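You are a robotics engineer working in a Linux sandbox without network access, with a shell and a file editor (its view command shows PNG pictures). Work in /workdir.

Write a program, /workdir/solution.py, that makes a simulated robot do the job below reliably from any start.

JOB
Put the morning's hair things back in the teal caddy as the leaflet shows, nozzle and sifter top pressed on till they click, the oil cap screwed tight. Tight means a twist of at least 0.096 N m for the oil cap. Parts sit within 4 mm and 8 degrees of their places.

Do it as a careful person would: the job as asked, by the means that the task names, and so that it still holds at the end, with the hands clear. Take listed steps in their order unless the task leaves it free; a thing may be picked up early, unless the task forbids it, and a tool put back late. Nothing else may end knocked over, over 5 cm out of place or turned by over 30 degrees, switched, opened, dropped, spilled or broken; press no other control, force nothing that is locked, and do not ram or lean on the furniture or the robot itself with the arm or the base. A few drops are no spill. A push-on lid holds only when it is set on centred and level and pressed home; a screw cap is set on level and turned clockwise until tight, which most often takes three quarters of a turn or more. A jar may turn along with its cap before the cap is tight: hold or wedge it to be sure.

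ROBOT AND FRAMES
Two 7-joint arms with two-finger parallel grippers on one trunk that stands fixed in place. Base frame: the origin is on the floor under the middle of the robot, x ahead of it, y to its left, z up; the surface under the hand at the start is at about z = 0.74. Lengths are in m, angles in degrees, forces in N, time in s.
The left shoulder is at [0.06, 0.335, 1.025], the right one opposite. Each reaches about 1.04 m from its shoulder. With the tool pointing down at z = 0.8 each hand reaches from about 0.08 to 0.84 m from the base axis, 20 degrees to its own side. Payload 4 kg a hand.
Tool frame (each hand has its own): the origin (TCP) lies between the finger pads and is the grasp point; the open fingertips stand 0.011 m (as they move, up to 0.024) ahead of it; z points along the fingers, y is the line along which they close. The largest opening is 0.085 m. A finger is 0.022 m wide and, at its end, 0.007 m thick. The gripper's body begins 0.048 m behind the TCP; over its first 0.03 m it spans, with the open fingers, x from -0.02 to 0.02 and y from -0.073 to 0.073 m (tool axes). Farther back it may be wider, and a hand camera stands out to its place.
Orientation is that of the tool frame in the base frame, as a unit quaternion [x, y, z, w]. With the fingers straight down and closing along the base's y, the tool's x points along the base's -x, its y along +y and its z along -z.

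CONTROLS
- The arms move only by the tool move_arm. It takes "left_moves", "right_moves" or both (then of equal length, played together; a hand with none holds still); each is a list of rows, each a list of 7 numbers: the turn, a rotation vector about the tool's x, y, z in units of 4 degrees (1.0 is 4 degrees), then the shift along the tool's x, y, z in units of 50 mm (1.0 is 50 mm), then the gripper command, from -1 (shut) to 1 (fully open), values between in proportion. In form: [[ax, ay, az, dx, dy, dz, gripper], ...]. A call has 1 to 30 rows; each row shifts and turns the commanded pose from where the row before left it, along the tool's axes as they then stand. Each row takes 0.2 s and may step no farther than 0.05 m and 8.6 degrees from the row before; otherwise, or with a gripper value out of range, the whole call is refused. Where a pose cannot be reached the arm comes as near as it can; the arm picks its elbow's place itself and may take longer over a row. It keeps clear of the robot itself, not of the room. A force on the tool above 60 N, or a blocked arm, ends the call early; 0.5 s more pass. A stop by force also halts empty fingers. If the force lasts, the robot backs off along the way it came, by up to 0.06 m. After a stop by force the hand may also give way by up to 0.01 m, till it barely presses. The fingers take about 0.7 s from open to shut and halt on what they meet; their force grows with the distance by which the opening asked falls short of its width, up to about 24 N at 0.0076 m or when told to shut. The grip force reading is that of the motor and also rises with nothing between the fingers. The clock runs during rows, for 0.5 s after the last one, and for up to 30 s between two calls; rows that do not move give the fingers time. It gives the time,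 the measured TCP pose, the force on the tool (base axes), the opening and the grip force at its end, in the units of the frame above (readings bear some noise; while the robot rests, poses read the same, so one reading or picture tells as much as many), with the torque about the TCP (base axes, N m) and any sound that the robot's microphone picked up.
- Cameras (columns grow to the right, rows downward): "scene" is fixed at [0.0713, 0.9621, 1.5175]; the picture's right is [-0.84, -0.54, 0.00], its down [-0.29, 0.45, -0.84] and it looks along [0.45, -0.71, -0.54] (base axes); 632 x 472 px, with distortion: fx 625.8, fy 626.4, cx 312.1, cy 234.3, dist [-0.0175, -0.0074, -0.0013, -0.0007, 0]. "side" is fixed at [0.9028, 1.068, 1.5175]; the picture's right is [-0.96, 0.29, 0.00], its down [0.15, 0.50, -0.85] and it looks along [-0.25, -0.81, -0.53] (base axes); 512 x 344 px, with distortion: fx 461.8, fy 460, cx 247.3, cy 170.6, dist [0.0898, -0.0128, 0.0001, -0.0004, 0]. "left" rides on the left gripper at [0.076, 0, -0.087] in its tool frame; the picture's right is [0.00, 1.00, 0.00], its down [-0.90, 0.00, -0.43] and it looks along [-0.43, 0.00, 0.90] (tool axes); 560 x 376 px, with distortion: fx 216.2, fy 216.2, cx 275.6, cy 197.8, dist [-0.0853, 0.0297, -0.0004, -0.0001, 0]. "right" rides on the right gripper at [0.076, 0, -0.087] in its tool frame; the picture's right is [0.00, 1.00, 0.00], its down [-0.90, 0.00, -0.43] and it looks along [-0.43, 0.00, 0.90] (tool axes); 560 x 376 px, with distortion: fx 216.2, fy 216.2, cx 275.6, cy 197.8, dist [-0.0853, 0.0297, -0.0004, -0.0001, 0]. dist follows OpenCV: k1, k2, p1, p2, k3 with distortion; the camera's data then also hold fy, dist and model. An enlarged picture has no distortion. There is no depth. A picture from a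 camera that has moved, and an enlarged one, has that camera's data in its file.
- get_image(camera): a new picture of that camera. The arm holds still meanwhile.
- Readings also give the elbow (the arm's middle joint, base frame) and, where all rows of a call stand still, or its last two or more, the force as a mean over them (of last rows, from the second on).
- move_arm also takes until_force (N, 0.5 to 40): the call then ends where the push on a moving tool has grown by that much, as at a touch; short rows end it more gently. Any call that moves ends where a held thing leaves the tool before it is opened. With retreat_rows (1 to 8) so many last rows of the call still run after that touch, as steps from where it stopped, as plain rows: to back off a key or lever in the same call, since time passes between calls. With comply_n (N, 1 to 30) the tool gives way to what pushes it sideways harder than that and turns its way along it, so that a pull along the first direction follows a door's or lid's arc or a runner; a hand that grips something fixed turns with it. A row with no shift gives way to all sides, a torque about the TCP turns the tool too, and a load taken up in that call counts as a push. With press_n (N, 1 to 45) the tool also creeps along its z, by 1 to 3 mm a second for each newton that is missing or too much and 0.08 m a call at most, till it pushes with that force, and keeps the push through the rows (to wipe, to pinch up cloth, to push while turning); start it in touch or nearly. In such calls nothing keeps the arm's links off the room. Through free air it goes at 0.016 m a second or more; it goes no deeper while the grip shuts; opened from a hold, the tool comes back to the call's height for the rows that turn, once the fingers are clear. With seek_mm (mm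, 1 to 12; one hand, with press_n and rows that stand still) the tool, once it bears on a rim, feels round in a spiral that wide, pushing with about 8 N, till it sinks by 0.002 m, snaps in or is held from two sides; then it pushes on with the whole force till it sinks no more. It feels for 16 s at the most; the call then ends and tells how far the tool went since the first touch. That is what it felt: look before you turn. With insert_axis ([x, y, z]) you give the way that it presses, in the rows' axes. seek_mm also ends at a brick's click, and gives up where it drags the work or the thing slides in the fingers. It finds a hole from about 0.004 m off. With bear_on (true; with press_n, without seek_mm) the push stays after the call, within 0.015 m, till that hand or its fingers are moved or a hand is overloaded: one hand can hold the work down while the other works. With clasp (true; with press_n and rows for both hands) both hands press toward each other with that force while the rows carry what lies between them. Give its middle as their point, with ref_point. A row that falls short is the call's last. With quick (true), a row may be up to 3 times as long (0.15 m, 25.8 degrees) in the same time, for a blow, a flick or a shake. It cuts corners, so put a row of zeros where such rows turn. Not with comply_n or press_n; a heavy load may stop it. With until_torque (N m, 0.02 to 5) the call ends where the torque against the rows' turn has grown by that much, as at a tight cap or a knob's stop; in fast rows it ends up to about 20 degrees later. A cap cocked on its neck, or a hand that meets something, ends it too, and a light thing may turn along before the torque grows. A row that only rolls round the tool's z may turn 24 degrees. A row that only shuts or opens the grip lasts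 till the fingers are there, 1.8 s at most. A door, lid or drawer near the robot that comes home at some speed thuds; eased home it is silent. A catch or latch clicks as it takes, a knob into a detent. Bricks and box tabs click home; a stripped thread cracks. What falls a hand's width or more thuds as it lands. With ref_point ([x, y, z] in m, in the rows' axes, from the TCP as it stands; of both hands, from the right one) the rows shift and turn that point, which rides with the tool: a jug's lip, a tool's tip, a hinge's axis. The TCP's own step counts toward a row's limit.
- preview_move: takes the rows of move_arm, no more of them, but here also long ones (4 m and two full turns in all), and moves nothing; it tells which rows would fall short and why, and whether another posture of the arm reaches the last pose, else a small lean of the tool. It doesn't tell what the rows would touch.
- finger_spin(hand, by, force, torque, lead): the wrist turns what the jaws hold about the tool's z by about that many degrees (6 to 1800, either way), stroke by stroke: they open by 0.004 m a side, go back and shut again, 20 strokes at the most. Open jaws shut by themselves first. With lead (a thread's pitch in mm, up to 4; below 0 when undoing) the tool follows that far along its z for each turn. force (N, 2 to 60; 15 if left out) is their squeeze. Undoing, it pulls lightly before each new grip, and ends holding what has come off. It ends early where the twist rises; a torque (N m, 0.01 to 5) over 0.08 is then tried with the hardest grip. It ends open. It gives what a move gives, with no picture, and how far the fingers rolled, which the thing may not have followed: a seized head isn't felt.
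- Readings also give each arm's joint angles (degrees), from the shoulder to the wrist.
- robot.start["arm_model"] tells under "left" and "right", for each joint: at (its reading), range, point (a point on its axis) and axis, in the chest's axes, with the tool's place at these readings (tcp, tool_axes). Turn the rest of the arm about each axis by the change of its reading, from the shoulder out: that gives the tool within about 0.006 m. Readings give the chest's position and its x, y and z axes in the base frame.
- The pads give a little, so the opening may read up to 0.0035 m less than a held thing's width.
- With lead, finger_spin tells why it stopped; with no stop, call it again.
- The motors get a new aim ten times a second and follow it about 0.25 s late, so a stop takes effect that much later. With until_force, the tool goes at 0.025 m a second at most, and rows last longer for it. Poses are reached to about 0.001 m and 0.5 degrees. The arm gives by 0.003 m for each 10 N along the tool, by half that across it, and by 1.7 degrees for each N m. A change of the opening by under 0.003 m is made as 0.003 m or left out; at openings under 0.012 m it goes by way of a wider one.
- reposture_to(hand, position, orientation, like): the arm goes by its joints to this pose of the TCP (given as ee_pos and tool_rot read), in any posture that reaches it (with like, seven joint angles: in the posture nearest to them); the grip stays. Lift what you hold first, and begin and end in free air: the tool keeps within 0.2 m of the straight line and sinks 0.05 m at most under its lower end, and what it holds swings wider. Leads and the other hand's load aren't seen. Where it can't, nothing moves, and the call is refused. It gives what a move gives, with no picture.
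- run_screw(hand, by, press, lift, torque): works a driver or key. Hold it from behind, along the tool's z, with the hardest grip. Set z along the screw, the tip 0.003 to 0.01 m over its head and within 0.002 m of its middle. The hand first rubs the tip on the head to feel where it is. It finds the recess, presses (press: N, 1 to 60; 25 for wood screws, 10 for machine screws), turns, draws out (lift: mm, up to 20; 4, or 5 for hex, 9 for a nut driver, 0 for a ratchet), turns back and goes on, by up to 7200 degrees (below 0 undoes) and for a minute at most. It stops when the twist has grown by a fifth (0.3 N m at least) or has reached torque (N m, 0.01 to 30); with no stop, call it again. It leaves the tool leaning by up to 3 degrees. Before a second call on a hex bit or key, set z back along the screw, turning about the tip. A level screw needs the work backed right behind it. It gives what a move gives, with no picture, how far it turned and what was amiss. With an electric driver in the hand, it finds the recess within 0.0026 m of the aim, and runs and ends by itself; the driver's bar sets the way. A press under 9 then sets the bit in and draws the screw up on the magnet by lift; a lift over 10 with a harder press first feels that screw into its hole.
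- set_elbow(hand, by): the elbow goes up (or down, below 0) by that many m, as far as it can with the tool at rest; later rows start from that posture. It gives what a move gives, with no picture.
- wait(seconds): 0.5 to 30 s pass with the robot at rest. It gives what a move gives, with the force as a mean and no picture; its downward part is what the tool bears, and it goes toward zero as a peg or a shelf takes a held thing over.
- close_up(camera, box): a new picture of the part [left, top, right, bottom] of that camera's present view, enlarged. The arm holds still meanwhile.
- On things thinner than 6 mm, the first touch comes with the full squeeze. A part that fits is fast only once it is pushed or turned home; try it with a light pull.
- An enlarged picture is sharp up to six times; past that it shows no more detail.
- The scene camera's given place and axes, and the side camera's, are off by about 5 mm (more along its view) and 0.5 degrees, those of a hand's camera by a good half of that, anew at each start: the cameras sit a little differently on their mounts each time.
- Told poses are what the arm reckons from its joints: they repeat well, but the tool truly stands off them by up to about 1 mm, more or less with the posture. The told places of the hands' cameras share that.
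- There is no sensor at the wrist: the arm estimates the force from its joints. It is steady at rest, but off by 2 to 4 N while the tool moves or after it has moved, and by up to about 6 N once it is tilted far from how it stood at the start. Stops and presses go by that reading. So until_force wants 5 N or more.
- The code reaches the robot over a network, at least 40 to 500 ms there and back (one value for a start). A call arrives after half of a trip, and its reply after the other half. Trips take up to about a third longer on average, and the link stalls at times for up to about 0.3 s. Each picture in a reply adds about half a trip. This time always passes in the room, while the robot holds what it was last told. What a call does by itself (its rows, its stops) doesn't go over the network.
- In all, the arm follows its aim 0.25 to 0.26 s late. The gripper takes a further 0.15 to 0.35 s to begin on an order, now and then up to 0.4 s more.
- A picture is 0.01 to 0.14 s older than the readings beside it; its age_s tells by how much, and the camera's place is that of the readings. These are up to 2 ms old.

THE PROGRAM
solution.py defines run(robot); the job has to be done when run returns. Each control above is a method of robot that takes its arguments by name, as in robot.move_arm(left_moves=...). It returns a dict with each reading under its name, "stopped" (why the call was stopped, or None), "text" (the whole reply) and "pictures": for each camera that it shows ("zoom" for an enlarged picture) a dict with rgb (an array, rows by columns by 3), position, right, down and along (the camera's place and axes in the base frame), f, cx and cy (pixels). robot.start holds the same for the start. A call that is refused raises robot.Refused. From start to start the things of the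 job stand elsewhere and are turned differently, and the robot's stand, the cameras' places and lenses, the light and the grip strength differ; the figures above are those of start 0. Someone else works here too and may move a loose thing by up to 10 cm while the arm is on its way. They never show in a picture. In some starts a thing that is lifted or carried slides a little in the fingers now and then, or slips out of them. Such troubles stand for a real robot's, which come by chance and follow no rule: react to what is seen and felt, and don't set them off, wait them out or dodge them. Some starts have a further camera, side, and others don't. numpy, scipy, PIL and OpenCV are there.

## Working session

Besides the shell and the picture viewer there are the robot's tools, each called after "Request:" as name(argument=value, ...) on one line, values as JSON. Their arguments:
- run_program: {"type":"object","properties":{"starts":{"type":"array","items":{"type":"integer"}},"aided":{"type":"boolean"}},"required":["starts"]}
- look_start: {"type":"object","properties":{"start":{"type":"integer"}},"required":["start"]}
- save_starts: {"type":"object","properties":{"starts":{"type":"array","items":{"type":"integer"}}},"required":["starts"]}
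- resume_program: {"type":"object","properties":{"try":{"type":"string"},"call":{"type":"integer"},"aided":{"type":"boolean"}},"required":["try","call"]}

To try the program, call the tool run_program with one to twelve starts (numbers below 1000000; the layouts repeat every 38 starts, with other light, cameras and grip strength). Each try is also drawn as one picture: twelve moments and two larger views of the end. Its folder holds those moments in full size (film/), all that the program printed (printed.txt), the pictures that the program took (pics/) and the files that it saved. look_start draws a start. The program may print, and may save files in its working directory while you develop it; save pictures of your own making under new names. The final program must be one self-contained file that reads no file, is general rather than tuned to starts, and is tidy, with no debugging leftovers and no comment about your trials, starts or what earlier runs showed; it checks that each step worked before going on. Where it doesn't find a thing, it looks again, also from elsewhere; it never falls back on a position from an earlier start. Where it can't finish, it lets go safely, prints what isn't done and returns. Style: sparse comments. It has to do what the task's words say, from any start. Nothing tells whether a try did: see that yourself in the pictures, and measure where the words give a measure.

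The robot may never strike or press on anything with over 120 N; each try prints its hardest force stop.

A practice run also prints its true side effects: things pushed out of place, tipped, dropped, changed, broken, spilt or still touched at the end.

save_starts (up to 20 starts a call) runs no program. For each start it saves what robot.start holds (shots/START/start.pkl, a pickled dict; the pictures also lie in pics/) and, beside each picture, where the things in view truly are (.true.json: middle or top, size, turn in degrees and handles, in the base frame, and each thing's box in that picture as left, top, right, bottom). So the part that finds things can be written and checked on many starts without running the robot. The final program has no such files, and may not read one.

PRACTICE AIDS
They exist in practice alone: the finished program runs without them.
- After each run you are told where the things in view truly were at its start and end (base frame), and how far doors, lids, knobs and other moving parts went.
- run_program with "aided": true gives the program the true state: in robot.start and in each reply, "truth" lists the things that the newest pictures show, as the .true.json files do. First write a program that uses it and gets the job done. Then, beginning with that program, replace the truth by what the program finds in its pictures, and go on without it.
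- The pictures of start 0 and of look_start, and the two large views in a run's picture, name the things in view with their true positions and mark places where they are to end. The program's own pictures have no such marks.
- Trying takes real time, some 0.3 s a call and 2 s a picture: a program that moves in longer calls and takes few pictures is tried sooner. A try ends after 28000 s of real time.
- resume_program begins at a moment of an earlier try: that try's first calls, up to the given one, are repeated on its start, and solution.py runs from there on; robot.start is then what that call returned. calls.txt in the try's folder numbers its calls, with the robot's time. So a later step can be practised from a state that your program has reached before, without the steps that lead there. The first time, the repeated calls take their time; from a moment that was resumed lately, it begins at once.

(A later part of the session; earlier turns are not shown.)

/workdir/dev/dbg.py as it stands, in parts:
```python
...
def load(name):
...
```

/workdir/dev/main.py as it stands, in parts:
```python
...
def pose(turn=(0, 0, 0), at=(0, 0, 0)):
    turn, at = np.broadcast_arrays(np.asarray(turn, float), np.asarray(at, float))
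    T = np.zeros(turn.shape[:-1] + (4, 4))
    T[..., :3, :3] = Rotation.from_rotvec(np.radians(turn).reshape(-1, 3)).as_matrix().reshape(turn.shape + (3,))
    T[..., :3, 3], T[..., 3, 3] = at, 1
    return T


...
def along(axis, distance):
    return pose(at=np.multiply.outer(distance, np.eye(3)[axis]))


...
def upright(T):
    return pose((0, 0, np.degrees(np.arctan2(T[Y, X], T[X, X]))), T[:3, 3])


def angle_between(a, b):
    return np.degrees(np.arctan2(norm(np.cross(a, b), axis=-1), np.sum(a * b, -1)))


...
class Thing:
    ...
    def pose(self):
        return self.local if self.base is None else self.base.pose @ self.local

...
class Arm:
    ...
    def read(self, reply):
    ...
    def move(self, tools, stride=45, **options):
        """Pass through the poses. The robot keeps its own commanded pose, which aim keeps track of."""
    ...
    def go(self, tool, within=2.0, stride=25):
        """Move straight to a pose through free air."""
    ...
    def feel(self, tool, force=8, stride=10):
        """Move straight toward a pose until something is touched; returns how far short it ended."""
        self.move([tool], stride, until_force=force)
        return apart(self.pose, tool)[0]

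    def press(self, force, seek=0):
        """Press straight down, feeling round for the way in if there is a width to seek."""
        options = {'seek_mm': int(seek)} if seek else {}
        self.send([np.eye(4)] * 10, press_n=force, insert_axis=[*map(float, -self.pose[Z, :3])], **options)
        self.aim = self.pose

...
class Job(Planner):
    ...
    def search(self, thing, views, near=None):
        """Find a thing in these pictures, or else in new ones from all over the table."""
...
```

```bash
cd /workdir; ls runs/029_start2012 | head; grep -n "" runs/029_start2012/calls.txt | sed -n 75,190p | cut -c1-230
```

```text
calls.txt
film
film.png
pics
printed.txt
solution.py
75:75 102.1 s move_arm
76:76 102.2 s get_image
77:77 102.3 s get_image
78:78 102.5 s close_up
79:79 104.0 s move_arm
80:80 104.1 s close_up
81:81 105.8 s move_arm
82:82 106.6 s move_arm
83:83 108.5 s move_arm
84:84 109.6 s move_arm
85:85 110.8 s move_arm
86:86 110.9 s close_up
87:87 111.0 s close_up
88:88 111.1 s close_up
89:89 114.7 s move_arm
90:90 115.5 s move_arm
91:91 115.5 s close_up
92:92 115.6 s close_up
93:93 115.8 s close_up
94:94 117.2 s move_arm
95:95 117.2 s close_up
96:96 117.3 s close_up
97:97 117.4 s close_up
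98:98 118.8 s move_arm
99:99 119.5 s move_arm
100:100 120.3 s move_arm
101:101 121.8 s move_arm
102:102 138.9 s move_arm
103:103 140.7 s move_arm
104:104 141.9 s move_arm
105:105 141.9 s close_up
106:106 143.6 s move_arm
107:107 144.4 s move_arm
108:108 145.3 s move_arm
109:109 145.3 s close_up
110:110 146.8 s move_arm
111:111 149.2 s move_arm
112:112 151.8 s move_arm
113:113 153.1 s move_arm
114:114 154.7 s move_arm
115:115 154.8 s close_up
116:116 156.1 s move_arm
117:117 157.5 s move_arm
118:118 158.8 s move_arm
119:119 158.9 s close_up
120:120 161.2 s move_arm
121:121 163.6 s move_arm
122:122 166.1 s move_arm
123:123 167.7 s move_arm
124:124 169.4 s move_arm
125:125 169.5 s close_up
126:126 170.8 s move_arm
127:127 172.1 s move_arm
128:128 173.5 s move_arm
129:129 173.5 s close_up
130:130 175.4 s move_arm
131:131 177.9 s move_arm
132:132 180.4 s move_arm
133:133 181.8 s move_arm
134:134 183.3 s move_arm
135:135 183.4 s close_up
136:136 187.2 s move_arm
137:137 187.2 s get_image
138:138 187.3 s get_image
139:139 187.5 s close_up
140:140 189.2 s move_arm
141:141 189.3 s close_up
142:142 191.1 s move_arm
143:143 191.9 s move_arm
144:144 194.1 s move_arm
145:145 195.9 s move_arm
146:146 197.1 s move_arm
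147:147 197.1 s close_up
148:148 197.3 s close_up
149:149 197.4 s close_up
150:150 201.9 s move_arm
151:151 202.8 s move_arm
152:152 202.9 s close_up
153:153 203.0 s close_up
154:154 203.2 s close_up
155:155 205.2 s move_arm
156:156 205.2 s close_up
157:157 205.3 s close_up
158:158 205.5 s close_up
159:159 207.6 s move_arm
160:160 209.1 s move_arm
161:161 210.1 s move_arm
162:162 211.3 s move_arm
163:163 212.4 s move_arm
164:164 212.5 s close_up
165:165 215.7 s move_arm
166:166 215.8 s close_up
167:167 216.0 s close_up
168:168 218.8 s move_arm
169:169 220.6 s move_arm
170:170 222.3 s move_arm
171:171 223.1 s move_arm
172:172 223.8 s move_arm
173:173 224.6 s move_arm
174:174 225.7 s move_arm
175:175 227.9 s move_arm
176:176 229.7 s move_arm
177:177 230.9 s move_arm
178:178 231.6 s move_arm
179:179 232.4 s move_arm
180:180 233.2 s move_arm
181:181 234.5 s move_arm
182:182 236.7 s move_arm
183:183 237.4 s move_arm
184:184 238.6 s move_arm
185:185 240.1 s move_arm
186:186 240.9 s move_arm
187:187 242.6 s move_arm
188:188 243.4 s move_arm
189:189 244.7 s move_arm
190:190 246.4 s move_arm
```

View /workdir/runs/029_start2012/film.png

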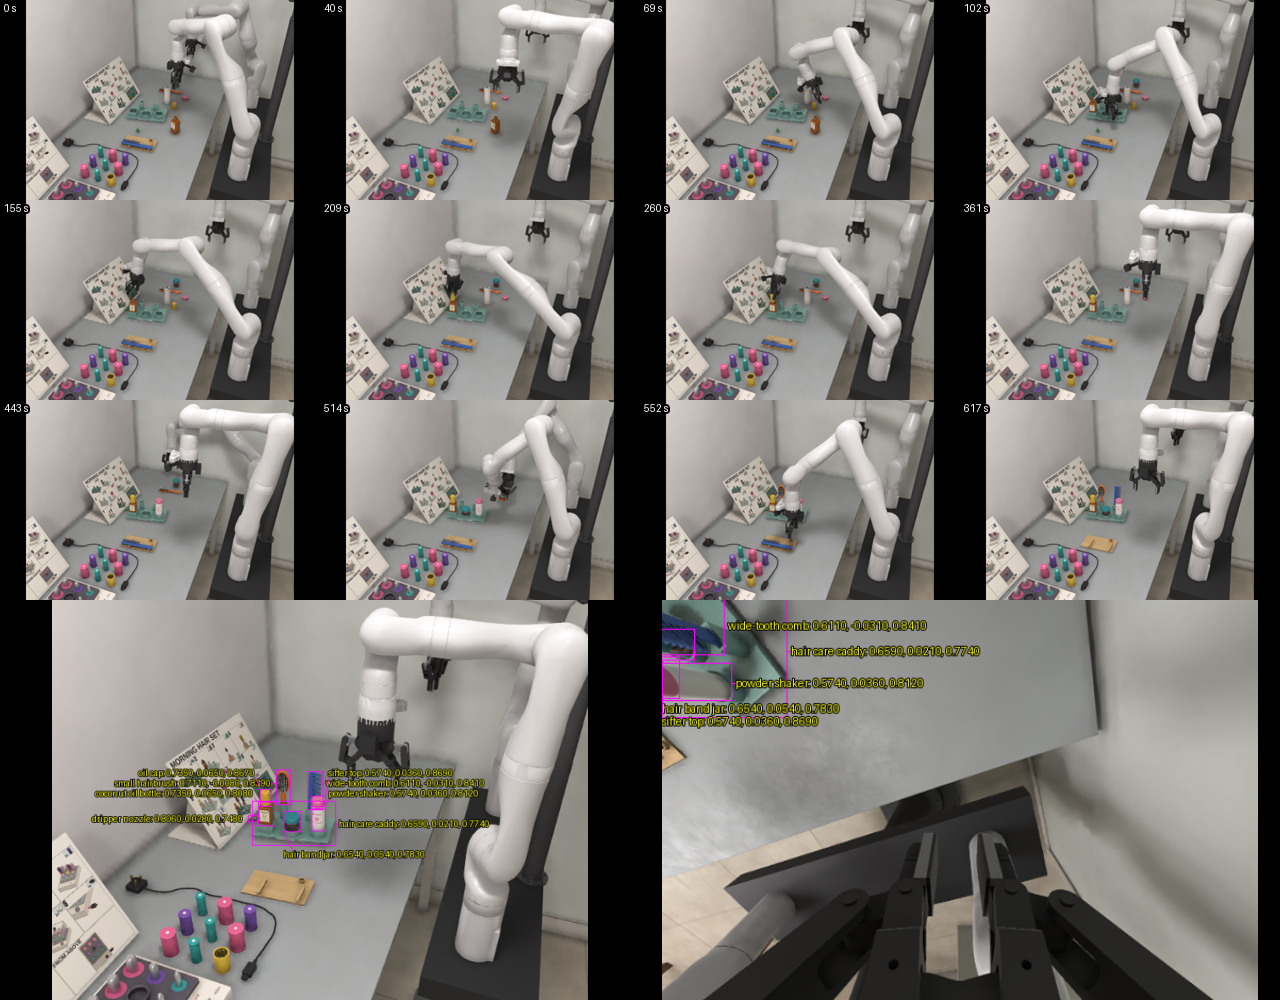

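```bash
cd /workdir; ls runs/029_start2012/pics | grep png | sed -n 35,75p | tr '\n' ' '; cat tools_m.py
```

```text
058_zoom.png 065_zoom.png 066_zoom.png 067_zoom.png 070_zoom.png 071_zoom.png 072_zoom.png 074_zoom.png 075_zoom.png 076_zoom.png 084_zoom.png 087_zoom.png 089_left.png 090_scene.png 091_zoom.png 093_zoom.png 100_zoom.png 101_zoom.png 102_zoom.png 106_zoom.png 107_zoom.png 108_zoom.png 110_zoom.png 111_zoom.png 112_zoom.png 122_zoom.png 126_zoom.png 134_zoom.png 138_zoom.png 145_zoom.png 150_zoom.png 157_zoom.png 159_left.png 160_scene.png 161_zoom.png 163_zoom.png 169_zoom.png 170_zoom.png 172_zoom.png 175_zoom.png 176_zoom.png import sys, cv2, numpy as np
def montage(imgs, cols, out, scale=1.0, labels=None):
    ims=[cv2.imread(i) if isinstance(i,str) else i for i in imgs]
    h=max(i.shape[0] for i in ims); w=max(i.shape[1] for i in ims)
    rows=(len(ims)+cols-1)//cols
    M=np.zeros((rows*h,cols*w,3),np.uint8)
    for k,i in enumerate(ims):
        i=i.copy()
        if labels: cv2.putText(i,str(labels[k]),(5,22),0,0.7,(0,0,255),2)
        M[k//cols*h:k//cols*h+i.shape[0],k%cols*w:k%cols*w+i.shape[1]]=i
    if scale!=1: M=cv2.resize(M,None,fx=scale,fy=scale,interpolation=cv2.INTER_AREA)
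    cv2.imwrite(out,M)
if __name__=='__main__':
    import os
    montage(sys.argv[4:],int(sys.argv[2]),sys.argv[1],float(sys.argv[3]),[os.path.basename(a)[:-4] for a in sys.argv[4:]])
```

```bash
cd /workdir/runs/029_start2012/pics; python /workdir/tools_m.py /workdir/tmp/m.png 4 0.62 093_zoom.png 100_zoom.png 106_zoom.png 107_zoom.png 110_zoom.png 111_zoom.png 112_zoom.png 122_zoom.png 126_zoom.png 134_zoom.png 138_zoom.png 145_zoom.png 150_zoom.png 157_zoom.png 170_zoom.png 175_zoom.png; cat ../printed.txt; ls | sed -n 1,5p; cat 110_zoom.json
```

```text
Trouble: the nozzle did not click.
Trouble: the nozzle did not click.
Trouble: the hair band jar is not where it was thought to be.
Everything is back in the caddy.
000_left.json
000_left.png
000_right.json
000_right.png
000_scene.json
{"position": [0.7936, 0.047, 1.0058], "right": [-0.3182, -0.948, 0.0036], "down": [-0.9022, 0.3041, 0.3058], "along": [-0.2911, 0.0941, -0.9521], "f": 457.7, "cx": 290.5, "cy": 166.8, "age_s": 0.039}
```

View /workdir/tmp/m.png

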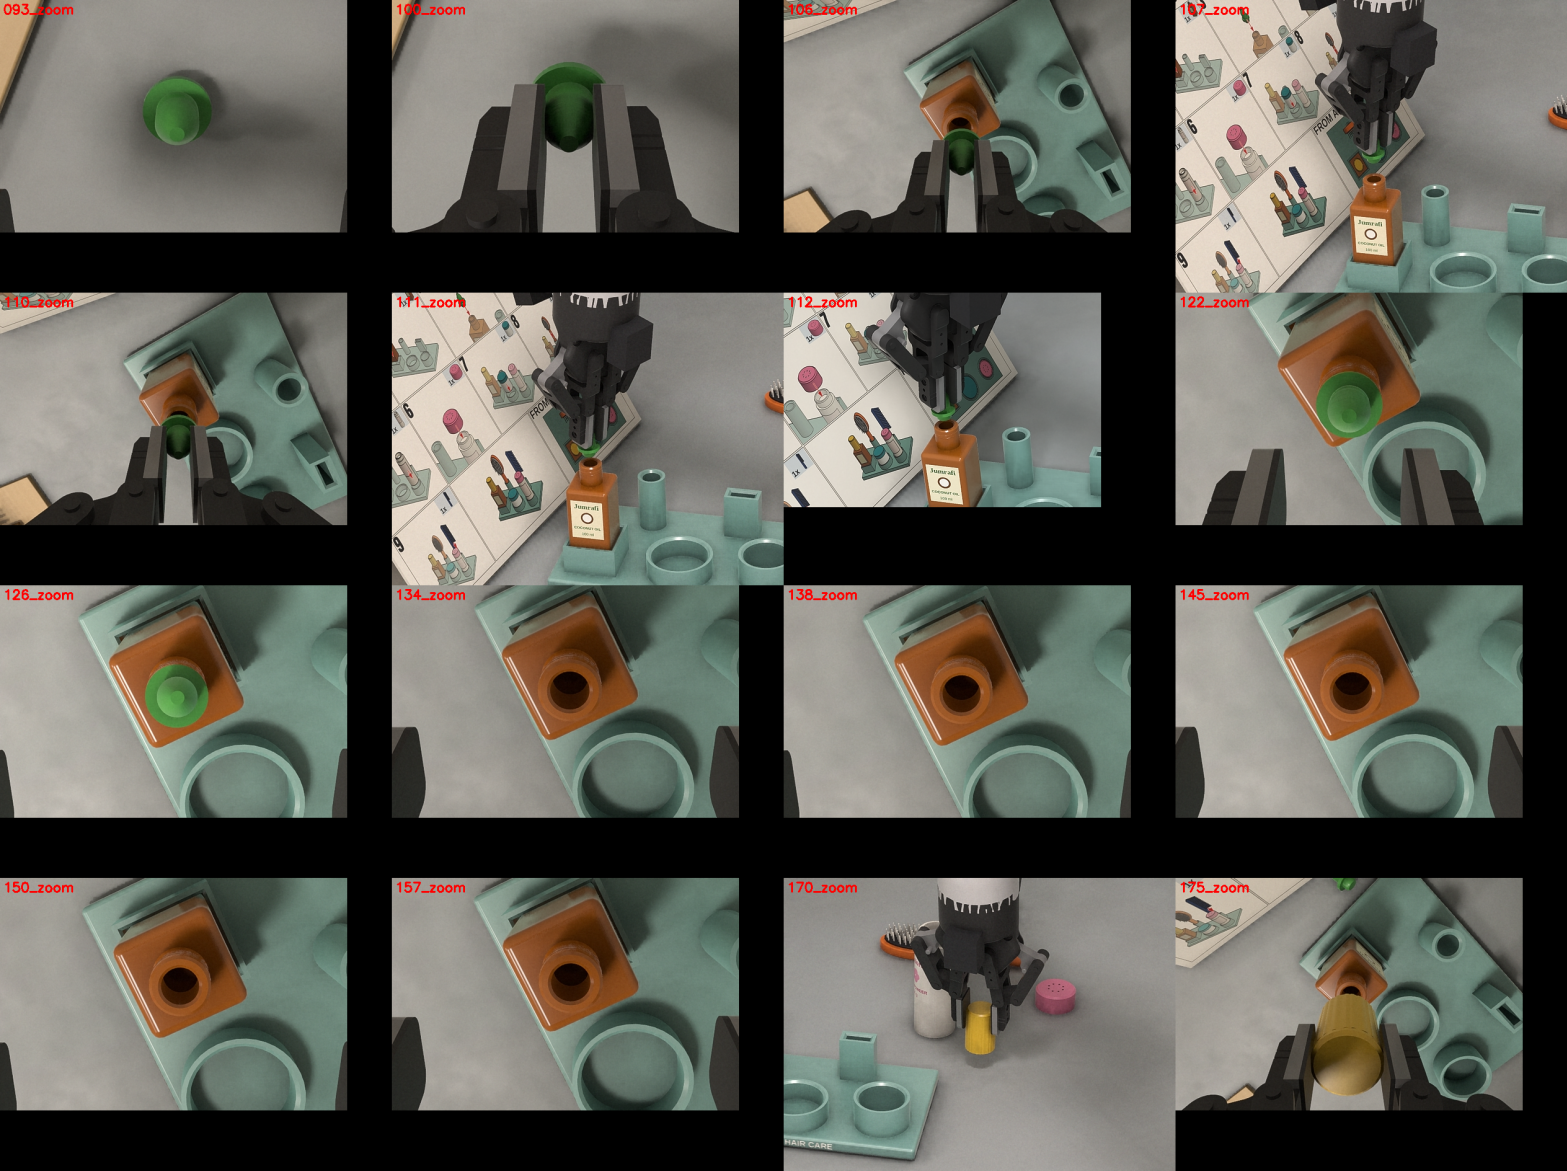

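```bash
cd /workdir; cat > dev/solution_peek.py <<'E'
import numpy as np
def run(robot):
    s = robot.start
    print([l for l in s['text'].split('\n') if not l.startswith(('truth', 'chest')) and 'elbow' not in l and not l.startswith('right_') and l.strip()][:16])
    r = robot.get_image(camera='scene')
    t = r.get('truth'); t = t.get('things', t) if isinstance(t, dict) else t
    for x in t or []:
        if any(k in x['name'] for k in ('nozzle', 'bottle', 'caddy')): print(x)
E
cp dev/solution_peek.py solution.py
```

```text
(no output)
```

Request:
resume_program(try="029_start2012", call=101, aided=true)

```text
start 2012: the program ran to its end; ended at 122 s after 1 calls; force stops 0; side effects: hc dripper is still touched; picture: runs/030_start2012/film.png
truly, at the start (base frame, m): hair care caddy middle [0.659, 0.021, 0.774], turned -170.0 degrees; coconut oil bottle middle [0.437, 0.131, 0.794], turned 152.0 degrees; powder shaker middle [0.591, -0.161, 0.798], turned 129.0 degrees; hair band jar middle [0.605, -0.405, 0.769], turned -77.0 degrees; small hairbrush middle [0.623, -0.311, 0.752], turned -86.0 degrees; wide-tooth comb middle [0.586, 0.322, 0.759], turned -85.0 degrees; dripper nozzle middle [0.641, 0.205, 0.754], turned 35.0 degrees; oil cap middle [0.523, -0.106, 0.762], turned 112.0 degrees; sifter top middle [0.489, -0.252, 0.75], turned 126.0 degrees; wooden rest middle [0.588, 0.3, 0.748], turned -85.0 degrees
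truly, at the end (base frame, m): hair care caddy middle [0.659, 0.021, 0.774], turned -170.0 degrees; coconut oil bottle middle [0.735, 0.065, 0.808], turned -170.0 degrees; powder shaker middle [0.591, -0.161, 0.798], turned 129.0 degrees; hair band jar middle [0.605, -0.405, 0.769], turned -77.0 degrees; small hairbrush middle [0.623, -0.311, 0.752], turned -86.0 degrees; wide-tooth comb middle [0.586, 0.322, 0.759], turned -85.0 degrees; dripper nozzle middle [0.737, 0.065, 0.875], turned -13.0 degrees; oil cap middle [0.523, -0.106, 0.762], turned 112.0 degrees; sifter top middle [0.489, -0.252, 0.75], turned 126.0 degrees; caddy leaflet middle [0.916, -0.004, 0.873], turned -91.0 degrees; wooden rest middle [0.588, 0.3, 0.748], turned -85.0 degrees; heater lead middle [0.681, 0.425, 0.743]; small heated roller middle [0.728, 0.46, 0.771], turned 90.0 degrees; large heated roller middle [0.658, 0.46, 0.771], turned 90.0 degrees; medium heated roller middle [0.588, 0.46, 0.771], turned 90.0 degrees
['time_s: 121.8', 'left_ee_pos: [0.7336, 0.0661, 0.8991]', 'left_tool_rot: [0.983, -0.171, 0.062, 0.01]', 'left_force: [-2.6, 1.4, 1.9]', 'left_wrist_torque: [-0.33, -0.32, -0.17]', 'left_opening: 0.0125', 'left_gripper_force: 25.3', 'left_joint angles: [23.5, 61.7, 8.7, 31.6, -7.6, 79.8, 0.7]', "left joints allow a turn about the tool's z of: [180.0, -180.0]", "stopped in row 3 (left hand): the force on the tool changed by as much as was asked; the commanded pose now lies on the row's line, as far along as the tool got"]
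{'name': 'hair care caddy', 'centre': [0.659, 0.021, 0.774], 'size': [0.24, 0.14, 0.069], 'yaw': -170.0, 'tilt': 0, 'foot_top_z': [0.74, 0.809]}
{'name': 'coconut oil bottle', 'centre': [0.735, 0.065, 0.808], 'size': [0.04, 0.04, 0.108], 'yaw': -170.0, 'tilt': 0, 'foot_top_z': [0.754, 0.862]}
{'name': 'dripper nozzle', 'centre': [0.737, 0.065, 0.875], 'size': [0.02, 0.02, 0.029], 'yaw': -13.0, 'tilt': 5, 'foot_top_z': [0.86, 0.891]}
{'name': 'caddy leaflet', 'centre': [0.916, -0.004, 0.873], 'size': [0.42, 0.193, 0.265], 'yaw': -91.0, 'tilt': 0, 'foot_top_z': [0.74, 1.005]}
```

Request:
resume_program(try="029_start2012", call=102, aided=true)

```text
start 2012: the program ran to its end; ended at 139 s after 1 calls; force stops 0; side effects: hc dripper is still touched; picture: runs/031_start2012/film.png
truly, at the start (base frame, m): hair care caddy middle [0.659, 0.021, 0.774], turned -170.0 degrees; coconut oil bottle middle [0.437, 0.131, 0.794], turned 152.0 degrees; powder shaker middle [0.591, -0.161, 0.798], turned 129.0 degrees; hair band jar middle [0.605, -0.405, 0.769], turned -77.0 degrees; small hairbrush middle [0.623, -0.311, 0.752], turned -86.0 degrees; wide-tooth comb middle [0.586, 0.322, 0.759], turned -85.0 degrees; dripper nozzle middle [0.641, 0.205, 0.754], turned 35.0 degrees; oil cap middle [0.523, -0.106, 0.762], turned 112.0 degrees; sifter top middle [0.489, -0.252, 0.75], turned 126.0 degrees; wooden rest middle [0.588, 0.3, 0.748], turned -85.0 degrees
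truly, at the end (base frame, m): hair care caddy middle [0.659, 0.021, 0.774], turned -170.0 degrees; coconut oil bottle middle [0.735, 0.066, 0.808], turned -169.0 degrees; powder shaker middle [0.591, -0.161, 0.798], turned 129.0 degrees; hair band jar middle [0.605, -0.405, 0.769], turned -77.0 degrees; small hairbrush middle [0.623, -0.311, 0.752], turned -86.0 degrees; wide-tooth comb middle [0.586, 0.322, 0.759], turned -85.0 degrees; dripper nozzle middle [0.737, 0.065, 0.873], turned -12.0 degrees; oil cap middle [0.523, -0.106, 0.762], turned 112.0 degrees; sifter top middle [0.489, -0.252, 0.75], turned 126.0 degrees; caddy leaflet middle [0.916, -0.004, 0.873], turned -91.0 degrees; wooden rest middle [0.588, 0.3, 0.748], turned -85.0 degrees; heater lead middle [0.681, 0.425, 0.743]; small heated roller middle [0.728, 0.46, 0.771], turned 90.0 degrees; large heated roller middle [0.658, 0.46, 0.771], turned 90.0 degrees; medium heated roller middle [0.588, 0.46, 0.771], turned 90.0 degrees
['time_s: 138.9', 'left_ee_pos: [0.7348, 0.0656, 0.8964]', 'left_tool_rot: [0.982, -0.177, 0.064, 0.012]', 'left_force: [-2.1, 1.0, 8.7]', 'left_mean force: [-0.95, 0.23, 8.42]', 'left_wrist_torque: [-0.09, -0.04, -0.08]', 'left_opening: 0.0121', 'left_gripper_force: 26.6', 'left_joint angles: [23.2, 61.7, 7.9, 32.0, -7.2, 79.0, 1.4]', "left joints allow a turn about the tool's z of: [180.0, -180.0]", 'the left tool went since the first touch: [0.001, -0.0004, -0.0026]']
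{'name': 'hair care caddy', 'centre': [0.659, 0.021, 0.774], 'size': [0.24, 0.14, 0.069], 'yaw': -170.0, 'tilt': 0, 'foot_top_z': [0.74, 0.809]}
{'name': 'coconut oil bottle', 'centre': [0.735, 0.066, 0.808], 'size': [0.04, 0.04, 0.108], 'yaw': -169.0, 'tilt': 0, 'foot_top_z': [0.754, 0.862]}
{'name': 'dripper nozzle', 'centre': [0.737, 0.065, 0.873], 'size': [0.02, 0.02, 0.029], 'yaw': -12.0, 'tilt': 11, 'foot_top_z': [0.857, 0.89]}
{'name': 'caddy leaflet', 'centre': [0.916, -0.004, 0.873], 'size': [0.42, 0.193, 0.265], 'yaw': -91.0, 'tilt': 0, 'foot_top_z': [0.74, 1.005]}
```

```bash
cd /workdir; cat > dev/t_click.py <<'E'
import re,glob,sys
for f in sorted(sum([glob.glob(g+'/log.txt') for g in sys.argv[2:]],[])):
    L=open(f).read().split('\n'); name=sys.argv[1]
    for i,l in enumerate(L):
        if re.search(r' (insert|press_home) ',l) and '=' not in l.split()[2]:
            ind=len(l)-len(l[12:].lstrip())
            j=i+1
            while j<len(L) and len(L[j])-len(L[j][12:].lstrip())>ind: j+=1
            body=L[i:j+1]
            if not any(name in b for b in body if 'measure_seat' in b or 'check_seated' in b): continue
            out=[]
            for b in body:
                if 'until_force' in b or 'press_n' in b:
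                    z=re.search(r'-> \[\s*\S+\s+\S+\s+([\d.]+)',b).group(1); F=re.search(r'F=\[(.*?)\]',b).group(1).split()[-1]
                    out.append(('seek' if 'seek_mm' in b else 'press' if 'press_n' in b else 'feel')+f' z={z} F={F} t={b.split()[0]}'+(' SNAP' if 'snap' in b else ''))
            e=[re.search(r'err (\[.*?\]).*tilt (\S+)',b).groups() for b in body if '= measure_held' in b and 'err' in b]
            print(f.split('/')[1],l.split()[2],' | '.join(out),e[-1:] )
E
python dev/t_click.py nozzle 'runs/02[0-8]_*'
```

```text
020_start0 insert feel z=899.7 F=1.3 t=140.8 | seek z=890.2 F=1.4 t=146.1 SNAP [('[ 0.8 -0.2 -0.2]', '0.5/1')]
020_start11 insert feel z=897.1 F=1.9 t=156.6 | seek z=891.6 F=0.8 t=174.3 SNAP [('[ 0.1  0.7 -0.1]', '0.6/0')]
020_start19 insert feel z=897.8 F=1.2 t=156.2 | seek z=892.1 F=2.2 t=172.4 SNAP [('[-0.7  1.1 -0.3]', '0.4/1')]
020_start20 insert feel z=897.6 F=0.2 t=138.4 | seek z=890.8 F=0.2 t=143.5 SNAP [('[0.  0.5 0.1]', '0.6/0')]
020_start28 insert feel z=899.1 F=0.5 t=163.4 | seek z=893.5 F=2.5 t=182.0 SNAP [('[ 0.7 -0.9 -0.1]', '0.1/1')]
020_start3 insert feel z=896.8 F=2.4 t=141.7 | seek z=889.1 F=1.5 t=159.3 SNAP [('[ 0.2 -0.7 -0.2]', '0.2/0')]
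020_start30 insert feel z=896.9 F=-0.6 t=206.7 | seek z=891.8 F=-0.6 t=223.5 SNAP [('[0.4 0.3 0.5]', '2.9/4')]
020_start5 insert feel z=896.8 F=0.9 t=268.7 | seek z=890.8 F=1.9 t=286.7 SNAP [('[-1.7 -1.  -0.4]', '0.3/1')]
022_start39 insert feel z=897. F=-1.7 t=135.5 | seek z=889.3 F=1. t=150.3 SNAP [('[ 0.5 -0.6  0.1]', '0.8/1')]
022_start44 insert feel z=897.3 F=0.5 t=148.1 | seek z=891.3 F=0.8 t=165.4 SNAP [('[ 0.8 -0.   0. ]', '0.5/1')]
022_start45 insert feel z=898.2 F=0.8 t=170.4 | seek z=890.1 F=1.2 t=187.8 SNAP [('[-0.3 -1.1 -1.3]', '0.3/1')]
022_start46 insert feel z=897.5 F=0.3 t=138.9 | seek z=891.2 F=0.6 t=156.5 SNAP [('[-0.9 -1.1 -0.8]', '1.0/1')]
022_start47 insert feel z=897.6 F=0.6 t=141.8 | seek z=889.6 F=1.6 t=157.6 SNAP [('[-0.4 -1.  -0.5]', '0.6/0')]
022_start48 insert feel z=895.3 F=-0.9 t=145.5 | seek z=889.7 F=1.9 t=160.0 SNAP [('[ 0.   0.7 -1.3]', '0.3/0')]
022_start50 insert feel z=897.6 F=1.4 t=149.4 | seek z=891.8 F=0.8 t=167.5 SNAP [('[-0.6  1.6 -0.9]', '0.4/1')]
022_start55 insert feel z=896.2 F=-0.1 t=154.1 | seek z=891.5 F=1.8 t=170.7 SNAP [('[-0.3 -0.8 -0.9]', '0.9/1')]
022_start56 insert feel z=898.5 F=1.2 t=145.6 | seek z=892.4 F=1.3 t=151.4 SNAP [('[ 0.2 -1.  -0.1]', '0.3/1')]
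022_start59 insert feel z=897.4 F=3.9 t=140.8 | seek z=891.3 F=2.8 t=158.9 SNAP [('[-0.4 -1.3 -0.9]', '1.4/1')]
022_start60 insert feel z=897.6 F=1.1 t=145.6 | seek z=891.5 F=0.4 t=151.7 SNAP [('[-0.8 -1.3 -0.7]', '0.3/2')]
022_start61 insert feel z=897.6 F=-0.5 t=145.8 | seek z=889.3 F=1.2 t=160.8 SNAP [('[-1.3  0.3  1.4]', '6.0/8')]
023_start64 insert feel z=896.3 F=-0.5 t=284.4 | press z=889.6 F=25.6 t=287.3 SNAP [('[-0.  -1.  -0.8]', '0.1/1')]
023_start65 insert feel z=896.1 F=-1.5 t=313.0 | seek z=889. F=-0.5 t=329.9 SNAP [('[ 0.8 -0.3 -0.5]', '0.7/2')]
023_start67 insert feel z=895.9 F=2.7 t=201.4 | seek z=891.6 F=6.4 t=218.9 [('[ 0.2 -0.4 -1.2]', '0.7/0')]
023_start67 press_home feel z=909.3 F=7.4 t=239.4 SNAP | press z=907.7 F=34.7 t=242.2 []
023_start70 insert feel z=897.8 F=0.9 t=197.2 | seek z=891.9 F=0.2 t=214.2 SNAP [('[-0.4  0.3 -0.8]', '0.6/1')]
023_start71 insert feel z=897.4 F=-1.3 t=126.7 | seek z=892.4 F=-1.6 t=141.8 SNAP [('[-0.6  0.7 -0.6]', '1.1/1')]
023_start72 insert feel z=900.1 F=2.5 t=230.1 | seek z=894.4 F=3.7 t=236.3 [('[ 1.1 -1.8 -0.1]', '0.3/1')]
023_start72 press_home feel z=910.7 F=2.2 t=252.6 | press z=907.7 F=32.6 t=255.3 []
023_start73 insert feel z=896.9 F=2.2 t=165.8 | seek z=890. F=1. t=182.1 SNAP [('[-0.5 -0.3 -0.8]', '1.5/1')]
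023_start74 insert feel z=899.2 F=1.3 t=257.9 | seek z=893.3 F=0.9 t=275.7 SNAP [('[ 0.3 -0.4  0.4]', '0.6/1')]
023_start75 insert feel z=899.9 F=2.4 t=133.7 | seek z=893.2 F=1.7 t=150.7 SNAP [('[-0.6 -0.   0.3]', '1.1/1')]
024_start69 insert feel z=898.5 F=2.9 t=426.4 | seek z=889.2 F=1.4 t=440.8 SNAP [('[ 0.7  0.6 -0.9]', '0.8/0')]
028_start76 insert feel z=898.4 F=0.6 t=145.3 | seek z=890. F=1.6 t=163.6 SNAP [('[ 0.5 -1.1 -0.5]', '0.5/0')]
028_start78 insert feel z=897.4 F=1.3 t=202.1 | seek z=890.4 F=-0.6 t=207.9 SNAP [('[-0.3  0.7  0.2]', '0.2/1')]
028_start79 insert feel z=896.6 F=1.4 t=141.7 | seek z=892.1 F=4.9 t=158.9 SNAP [('[ 0.4 -0.3  0. ]', '0.3/1')]
028_start80 insert feel z=897.9 F=2.5 t=155.5 | seek z=891.6 F=0.6 t=173.5 SNAP [('[-0.5 -1.3 -0.3]', '0.7/1')]
028_start82 insert feel z=896.9 F=2.2 t=239.4 | seek z=890.8 F=1.9 t=244.4 SNAP [('[ 1.  -0.1  0.3]', '0.7/0')]
028_start83 insert feel z=898.7 F=1.2 t=144.2 | seek z=892.7 F=0.8 t=149.7 SNAP [('[-0.3 -0.5 -1.1]', '1.6/1')]
028_start84 insert feel z=897. F=1. t=179.3 | seek z=890.7 F=1.5 t=197.0 SNAP [('[-0.3  0.7 -0.4]', '0.6/1')]
028_start85 insert feel z=898.5 F=2.6 t=147.1 | seek z=889.5 F=0.5 t=166.2 SNAP [('[-1.1  0.6  0. ]', '0.2/1')]
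028_start88 insert feel z=897.4 F=1.4 t=236.4 | seek z=889.4 F=2. t=240.2 SNAP [('[ 0.1  0.7 -0.9]', '0.1/1')]
028_start90 insert feel z=899. F=1.3 t=141.2 | seek z=890.2 F=2.6 t=157.9 SNAP [('[ 1.1 -0.3  0. ]', '0.1/1')]
028_start91 insert feel z=895.7 F=-1. t=265.3 | seek z=890.8 F=0.7 t=279.7 SNAP [('[1.3 0.3 0.9]', '0.7/1')]
```

```bash
cd /workdir; python dev/t_click.py sifter 'runs/02[0-8]_*' | cut -c1-170; grep -h "snap\|went since" runs/020_start0/log.txt runs/023_start72/log.txt | grep "> move" | cut -c1-330
```

```text
020_start0 insert feel z=886.1 F=4.3 t=349.1 | press z=879.7 F=25.4 t=351.7 SNAP [('[-0.4 -0.2  0.5]', '0.3/0')]
020_start11 insert feel z=887.4 F=3.7 t=368.2 | press z=886.2 F=25.9 t=370.9 SNAP [('[-0.2 -0.4 -0. ]', '0.4/0')]
020_start19 insert feel z=884.6 F=5.2 t=468.1 | press z=883.4 F=27.3 t=470.9 SNAP [('[-0.7  0.3 -0.9]', '0.3/0')]
020_start20 insert feel z=893.5 F=0.2 t=344.3 | seek z=879.7 F=0.7 t=347.4 SNAP [('[ 0.3  1.3 -0.1]', '0.2/0')]
020_start28 insert feel z=885.1 F=0.8 t=409.2 | press z=883.7 F=26.6 t=411.9 SNAP [('[ 0.9 -1.1 -0.2]', '0.2/0')]
020_start3 insert feel z=892.6 F=2.1 t=379.0 | seek z=884.2 F=8.5 t=396.9 [('[-0.1 -1.2 -0.5]', '0.5/0')]
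020_start3 press_home feel z=904.4 F=1.7 t=411.3 | press z=902.7 F=33. t=414.0 SNAP []
020_start30 insert feel z=893.9 F=-1. t=418.6 | seek z=885.8 F=6. t=436.2 [('[ 1.1  0.3 -0.1]', '0.1/0')]
020_start30 press_home feel z=904.3 F=0. t=454.8 SNAP | press z=903.8 F=33.5 t=457.4 []
020_start5 insert feel z=887.6 F=5.4 t=546.6 | press z=886.6 F=24.9 t=549.6 SNAP [('[-0.8  0.1  0.6]', '0.6/1')]
022_start39 insert feel z=885. F=6.8 t=353.1 | press z=880.4 F=26.3 t=355.8 SNAP [('[-0.6 -1.1  0.3]', '0.3/0')]
022_start44 insert feel z=888. F=2.2 t=369.0 | press z=884.9 F=25. t=371.5 SNAP [('[ 0.4 -0.8  0.2]', '0.5/0')]
022_start45 insert feel z=886.3 F=4.9 t=412.2 | press z=879.9 F=25.8 t=414.9 SNAP [('[-0.7 -0.1 -0.1]', '0.1/0')]
022_start46 insert feel z=885.3 F=2.6 t=341.8 | press z=883.4 F=26.6 t=344.4 SNAP [('[-0.4  0.4  0.5]', '0.2/0')]
022_start47 insert feel z=886.7 F=3.1 t=347.2 | press z=876.2 F=24.4 t=349.8 SNAP [('[-0.8 -0.4  0.2]', '0.3/0')]
022_start48 insert feel z=884.4 F=5.5 t=347.1 | press z=882.4 F=25.9 t=349.6 SNAP [('[0.4 2.7 0.9]', '0.4/0')]
022_start50 insert feel z=885.8 F=3.9 t=387.6 | press z=883.7 F=25.8 t=390.4 SNAP [('[ 0.1  1.  -0. ]', '0.3/1')]
022_start55 insert feel z=885.9 F=3.9 t=363.2 | press z=884.5 F=25.7 t=365.9 SNAP [('[-0.2 -0.4  0.2]', '0.4/1')]
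022_start56 insert feel z=893.2 F=0. t=416.6 SNAP [('[0.8 0.2 0.2]', '0.1/0')]
022_start59 insert feel z=885. F=2.6 t=368.8 | press z=883.6 F=25.8 t=371.6 SNAP [('[0.  0.1 1.2]', '0.4/0')]
022_start60 insert feel z=896.2 F=1.2 t=348.2 | seek z=888.1 F=7.3 t=365.9 [('[ 0.3 -0.2 -0.1]', '0.4/1')]
022_start60 press_home feel z=903.2 F=5.1 t=379.4 | press z=901.9 F=34.2 t=382.1 SNAP []
022_start61 insert feel z=894.5 F=0. t=376.9 | seek z=883.2 F=1.2 t=381.1 SNAP [('[0.4 0.3 0.9]', '0.5/1')]
023_start64 insert feel z=884.7 F=0.7 t=571.5 | press z=880.4 F=26. t=574.5 SNAP [('[ 0.9 -0.1  0.3]', '0.5/1')]
023_start65 insert feel z=893.7 F=-1. t=659.0 SNAP [('[ 1.2 -0.8 -0.8]', '0.1/1')]
023_start67 insert feel z=896.2 F=2. t=574.6 | seek z=882.2 F=3. t=578.1 SNAP [('[ 0.3 -0.5  0.8]', '0.2/0')]
023_start70 insert feel z=886. F=3.6 t=414.5 | press z=883.1 F=25. t=417.1 SNAP [('[ 0.7 -0.1  0.4]', '0.1/0')]
023_start71 insert feel z=884.9 F=3.4 t=472.8 | press z=880.7 F=24.3 t=475.4 SNAP [('[-0.4  1.4 -0.9]', '0.5/1')]
023_start72 insert feel z=898.5 F=0.5 t=594.3 | seek z=897.4 F=10.2 t=611.6 [('[ 1.2 -1.7  1.5]', '0.2/180')]
023_start72 insert feel z=897.1 F=1. t=626.9 | seek z=897.3 F=9.3 t=644.2 [('[ 1.  -1.3  2.2]', '0.2/179')]
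023_start72 insert feel z=897.1 F=1.4 t=659.5 | seek z=897. F=9.5 t=676.8 [('[ 1.1 -1.2  1.4]', '0.5/179')]
023_start72 insert feel z=897.1 F=1.1 t=691.8 | seek z=896.9 F=8.4 t=709.2 [('[ 0.9 -1.1  1.6]', '0.4/179')]
023_start72 insert feel z=896.8 F=1.8 t=724.0 | seek z=896.7 F=9.6 t=741.4 [('[ 1.  -1.4  2.4]', '0.4/179')]
023_start72 insert feel z=896.9 F=0.7 t=756.0 | seek z=896.4 F=10.3 t=773.4 [('[ 0.7 -2.   1.2]', '0.6/179')]
023_start72 insert feel z=896.5 F=1.1 t=786.9 | seek z=896.4 F=9.2 t=804.2 [('[ 1.4 -1.9  1.6]', '0.9/179')]
023_start72 insert feel z=896.5 F=1.5 t=819.2 | seek z=896.4 F=7.7 t=836.5 [('[ 1.  -1.1  2.2]', '0.3/179')]
023_start72 insert feel z=896.3 F=1.9 t=849.2 | seek z=896.3 F=9.6 t=866.5 [('[ 1.3 -1.2  1.9]', '0.4/179')]
023_start73 insert feel z=886. F=3.2 t=402.5 | press z=882.8 F=25.7 t=405.1 SNAP [('[-0.4  1.1  0.9]', '0.2/1')]
023_start75 insert feel z=885.4 F=2.1 t=483.5 | press z=881.2 F=27.2 t=486.1 SNAP [('[ 0.5 -0.4  0. ]', '0.4/0')]
027_start72 insert feel z=884.4 F=5. t=700.5 | press z=879.9 F=25.1 t=703.2 SNAP [('[ 0.5 -0.7  0. ]', '0.2/0')]
028_start76 insert feel z=884.9 F=4.7 t=473.6 | press z=883.6 F=26. t=476.1 SNAP [('[ 0.  -0.5 -0. ]', '0.4/1')]
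028_start78 insert feel z=886.5 F=4.2 t=455.2 | press z=881.3 F=25.9 t=457.8 SNAP [('[ 0.1 -0.9  2.3]', '0.9/1')]
028_start80 insert feel z=887. F=4.9 t=531.1 | press z=885.1 F=26. t=533.8 SNAP [('[-0.8  0.3  0.3]', '0.4/0')]
028_start82 insert feel z=887.5 F=2.2 t=649.4 | press z=885.6 F=25.5 t=652.2 SNAP [('[ 0.2  0.  -0. ]', '0.3/0')]
028_start83 insert feel z=886.6 F=1.9 t=376.9 | press z=885.1 F=25.5 t=379.6 SNAP [('[-0.2 -0.2  0.5]', '0.2/0')]
028_start85 insert feel z=886.3 F=2.2 t=350.7 | press z=883.1 F=26.2 t=353.3 SNAP [('[-0.6  0.8 -0.8]', '0.2/1')]
028_start88 insert feel z=886.5 F=5.2 t=445.3 | press z=880.9 F=26. t=447.9 SNAP [('[-0.4  0.8  1.1]', '0.3/0')]
028_start90 insert feel z=893.5 F=-0.8 t=341.9 | seek z=881.2 F=0.7 t=345.3 SNAP [('[ 1.1 -0.6  0.7]', '0.2/0')]
028_start91 insert feel z=887.4 F=5.7 t=714.2 | press z=886. F=25.9 t=717.0 SNAP [('[-0.5 -1.3  0.6]', '0.3/0')]
 146.1 c100          > move_arm left_moves=10 press_n=26 insert_axis=[-0.13, 0.01, 0.99] seek_mm=3 -> [673.   13.  890.2] o=12.0 F=[-1.9  1.3  1.4] Tz=0.08 q=[ 30  55   2  48   3  70 -27] STOP stopped in row 10 (left hand): it sank and bears again, or is held from two sides; the commanded pose is now the measured one left joints
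 351.7 c239          > move_arm left_moves=10 press_n=26 insert_axis=[0.01, -0.0, 1.0] -> [643.1 172.2 879.7] o=42.0 F=[-6.5  2.9 25.4] Tz=-0.08 q=[12 48 -5 64  4 68 15]  left joints allow a turn about the tool's z of: [180.0, -220.0]|heard: snap
 236.3 c154          > move_arm right_moves=10 press_n=26 insert_axis=[-0.4, 0.0, 0.92] seek_mm=3 -> [725.  106.9 894.4] o=12.3 F=[0.1 0.  3.7] Tz=0.04 q=[29 59 -9 44  4 53 10] STOP stopped in row 10 (right hand): it sank and bears again, or is held from two sides; the commanded pose is now the measured one right joints allow a 
 289.0 c195          > move_arm left_moves=4 until_force=7 -> [728.3 109.4 908.8] o=29.6 F=[ 0.2 -1.6  1.9] Tz=-0.04 q=[ 16  61 -18  34  22  82 126] STOP stopped in row 4 (left hand): the force on the tool changed by as much as was asked; the commanded pose now lies on the row's line, as far along as the tool got left joints all
 611.6 c417          > move_arm right_moves=10 press_n=26 insert_axis=[0.15, -0.0, 0.99] seek_mm=3 -> [642.2 -31.3 897.4] o=40.8 F=[-1.  -1.  10.2] Tz=0.00 q=[  33   51   21   57  -25   71 -119]  right joints allow a turn about the tool's z of: [60.0, -330.0]|the right tool went since the first touch: [0.0009, 0.002, -0.001]
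 644.2 c436          > move_arm right_moves=10 press_n=26 insert_axis=[0.16, -0.01, 0.99] seek_mm=3 -> [642.9 -34.7 897.3] o=40.8 F=[1.8 0.8 9.3] Tz=0.05 q=[  32   50   20   59  -26   69 -118]  right joints allow a turn about the tool's z of: [70.0, -330.0]|the right tool went since the first touch: [0.0008, -0.0021, 0.0001]
 676.8 c455          > move_arm right_moves=10 press_n=26 insert_axis=[0.18, -0.02, 0.98] seek_mm=3 -> [642.7 -30.9 897. ] o=40.8 F=[ 0.1 -1.8  9.5] Tz=0.07 q=[  32   50   20   59  -26   69 -119]  right joints allow a turn about the tool's z of: [70.0, -330.0]|the right tool went since the first touch: [0.0001, 0.0023, 0.0001]
 709.2 c474          > move_arm right_moves=10 press_n=26 insert_axis=[0.21, -0.01, 0.98] seek_mm=3 -> [643.8 -32.2 896.9] o=40.8 F=[-1.4 -2.1  8.4] Tz=-0.01 q=[  31   50   19   60  -26   68 -117]  right joints allow a turn about the tool's z of: [70.0, -330.0]|the right tool went since the first touch: [0.002, 0.0015, 0.0]
 741.4 c493          > move_arm right_moves=10 press_n=26 insert_axis=[0.22, -0.02, 0.98] seek_mm=3 -> [642.7 -31.7 896.7] o=40.8 F=[-0.9 -3.8  9.6] Tz=-0.05 q=[  31   49   19   61  -27   66 -117]  right joints allow a turn about the tool's z of: [70.0, -330.0]|the right tool went since the first touch: [0.0007, 0.0021, 0.0001]
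 773.4 c512          > move_arm right_moves=10 press_n=26 insert_axis=[0.24, -0.02, 0.97] seek_mm=3 -> [642.6 -31.5 896.4] o=40.8 F=[ 0.  -3.4 10.3] Tz=0.04 q=[  30   48   18   63  -28   65 -116]  right joints allow a turn about the tool's z of: [70.0, -330.0]|the right tool went since the first touch: [0.0003, 0.0022, 0.0001]
 804.2 c530          > move_arm right_moves=10 press_n=26 insert_axis=[0.27, -0.01, 0.96] seek_mm=3 -> [644.2 -34.  896.4] o=40.8 F=[-0.8  0.1  9.2] Tz=-0.09 q=[  28   48   16   64  -29   64 -113]  right joints allow a turn about the tool's z of: [70.0, -330.0]|the right tool went since the first touch: [0.002, -0.0002, -0.0001]
 836.5 c549          > move_arm right_moves=10 press_n=26 insert_axis=[0.27, -0.01, 0.96] seek_mm=3 -> [643.3 -34.5 896.4] o=40.8 F=[-0.1 -0.3  7.7] Tz=-0.02 q=[  28   48   16   65  -29   62 -113]  right joints allow a turn about the tool's z of: [70.0, -330.0]|the right tool went since the first touch: [0.0017, -0.0003, 0.0002]
 866.5 c566          > move_arm right_moves=10 press_n=26 insert_axis=[0.28, -0.01, 0.96] seek_mm=3 -> [642.3 -36.9 896.3] o=40.8 F=[1.  0.6 9.6] Tz=0.18 q=[  27   47   16   66  -29   62 -111]  right joints allow a turn about the tool's z of: [70.0, -330.0]|the right tool went since the first touch: [0.0002, -0.0023, 0.0001]
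```

```bash
cd /workdir; cat > dev/solution_click.py <<'E'
import sys, json; sys.path[:0] = ['/workdir/dev']
import numpy as np
from main import *
def run(robot):
    cfg = json.load(open('/workdir/dev/click.json')); c = cfg.pop(0); json.dump(cfg, open('/workdir/dev/click.json', 'w'))
    arm = object.__new__(Arm); arm.robot, arm.name, arm.heard, arm.held, arm.asked = robot, c['hand'], '', None, 0
    arm.read(robot.start); arm.aim = base = arm.pose
    def truth():
        t = robot.get_image(camera='scene').get('truth'); t = t.get('things', t) if isinstance(t, dict) else t
        return ' '.join(f"{x['name'].split()[-1]} {np.round(1000*np.array(x['centre'])).astype(int)} t{x['tilt']}" for x in t if any(k in x['name'] for k in c.get('show', ('nozzle', 'bottle'))))
    print('pitch %.0f' % angle_between(base[:3, 2], np.array([0, 0, -1.])), truth())
    for dx, dy in c['offsets']:
        d = upright(base)[:3, :3] @ [dx, dy, 0]
        top = pose(at=d) @ base
        arm.go(top, 0.5); arm.feel(along(Z, -c.get('down', 13)) @ top, 7, 6); z1 = arm.pose[2, 3] - base[2, 3]
        arm.press(c.get('force', 26)); 
        print((dx, dy), 'feel %.1f press %.1f' % (z1, arm.pose[2, 3] - base[2, 3]), arm.force.round(0), arm.heard, truth())
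        if arm.clicked: break
        arm.move([top], 10)
E
cp dev/solution_click.py solution.py
python - <<'E'
import json
json.dump([dict(hand='left',offsets=[[0,0]]),
 dict(hand='left',offsets=[[3,0],[2,0],[1,0],[0,0]]),
 dict(hand='left',offsets=[[-3,0],[-2,0],[-1,0],[0,0]]),
 dict(hand='left',offsets=[[0,3],[0,2],[0,1],[0,0]]),
 dict(hand='left',offsets=[[0,-3],[0,-2],[0,-1],[0,0]]),
],open('/workdir/dev/click.json','w'))
E
```

```text
(no output)
```

Request:
resume_program(try="029_start2012", call=100, aided=true)

```text
start 2012: the program ran to its end; ended at 126 s after 5 calls; force stops 0; side effects: hc dripper is still touched; picture: runs/032_start2012/film.png
truly, at the start (base frame, m): hair care caddy middle [0.659, 0.021, 0.774], turned -170.0 degrees; coconut oil bottle middle [0.437, 0.131, 0.794], turned 152.0 degrees; powder shaker middle [0.591, -0.161, 0.798], turned 129.0 degrees; hair band jar middle [0.605, -0.405, 0.769], turned -77.0 degrees; small hairbrush middle [0.623, -0.311, 0.752], turned -86.0 degrees; wide-tooth comb middle [0.586, 0.322, 0.759], turned -85.0 degrees; dripper nozzle middle [0.641, 0.205, 0.754], turned 35.0 degrees; oil cap middle [0.523, -0.106, 0.762], turned 112.0 degrees; sifter top middle [0.489, -0.252, 0.75], turned 126.0 degrees; wooden rest middle [0.588, 0.3, 0.748], turned -85.0 degrees
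truly, at the end (base frame, m): hair care caddy middle [0.659, 0.021, 0.774], turned -170.0 degrees; coconut oil bottle middle [0.734, 0.066, 0.808], turned -170.0 degrees; powder shaker middle [0.591, -0.161, 0.798], turned 129.0 degrees; hair band jar middle [0.605, -0.405, 0.769], turned -77.0 degrees; small hairbrush middle [0.623, -0.311, 0.752], turned -86.0 degrees; wide-tooth comb middle [0.586, 0.322, 0.759], turned -85.0 degrees; dripper nozzle middle [0.737, 0.065, 0.873], turned -12.0 degrees; oil cap middle [0.523, -0.106, 0.762], turned 112.0 degrees; sifter top middle [0.489, -0.252, 0.75], turned 126.0 degrees; caddy leaflet middle [0.916, -0.004, 0.873], turned -91.0 degrees; wooden rest middle [0.588, 0.3, 0.748], turned -85.0 degrees; heater lead middle [0.681, 0.425, 0.743]; small heated roller middle [0.728, 0.46, 0.771], turned 90.0 degrees; large heated roller middle [0.658, 0.46, 0.771], turned 90.0 degrees; medium heated roller middle [0.588, 0.46, 0.771], turned 90.0 degrees
pitch 7 bottle [735  66 808] t0 nozzle [737  65 882] t2
(0, 0) feel -6.2 press -11.5 [-6.  3. 26.]  bottle [736  65 808] t0 nozzle [739  64 873] t15
```

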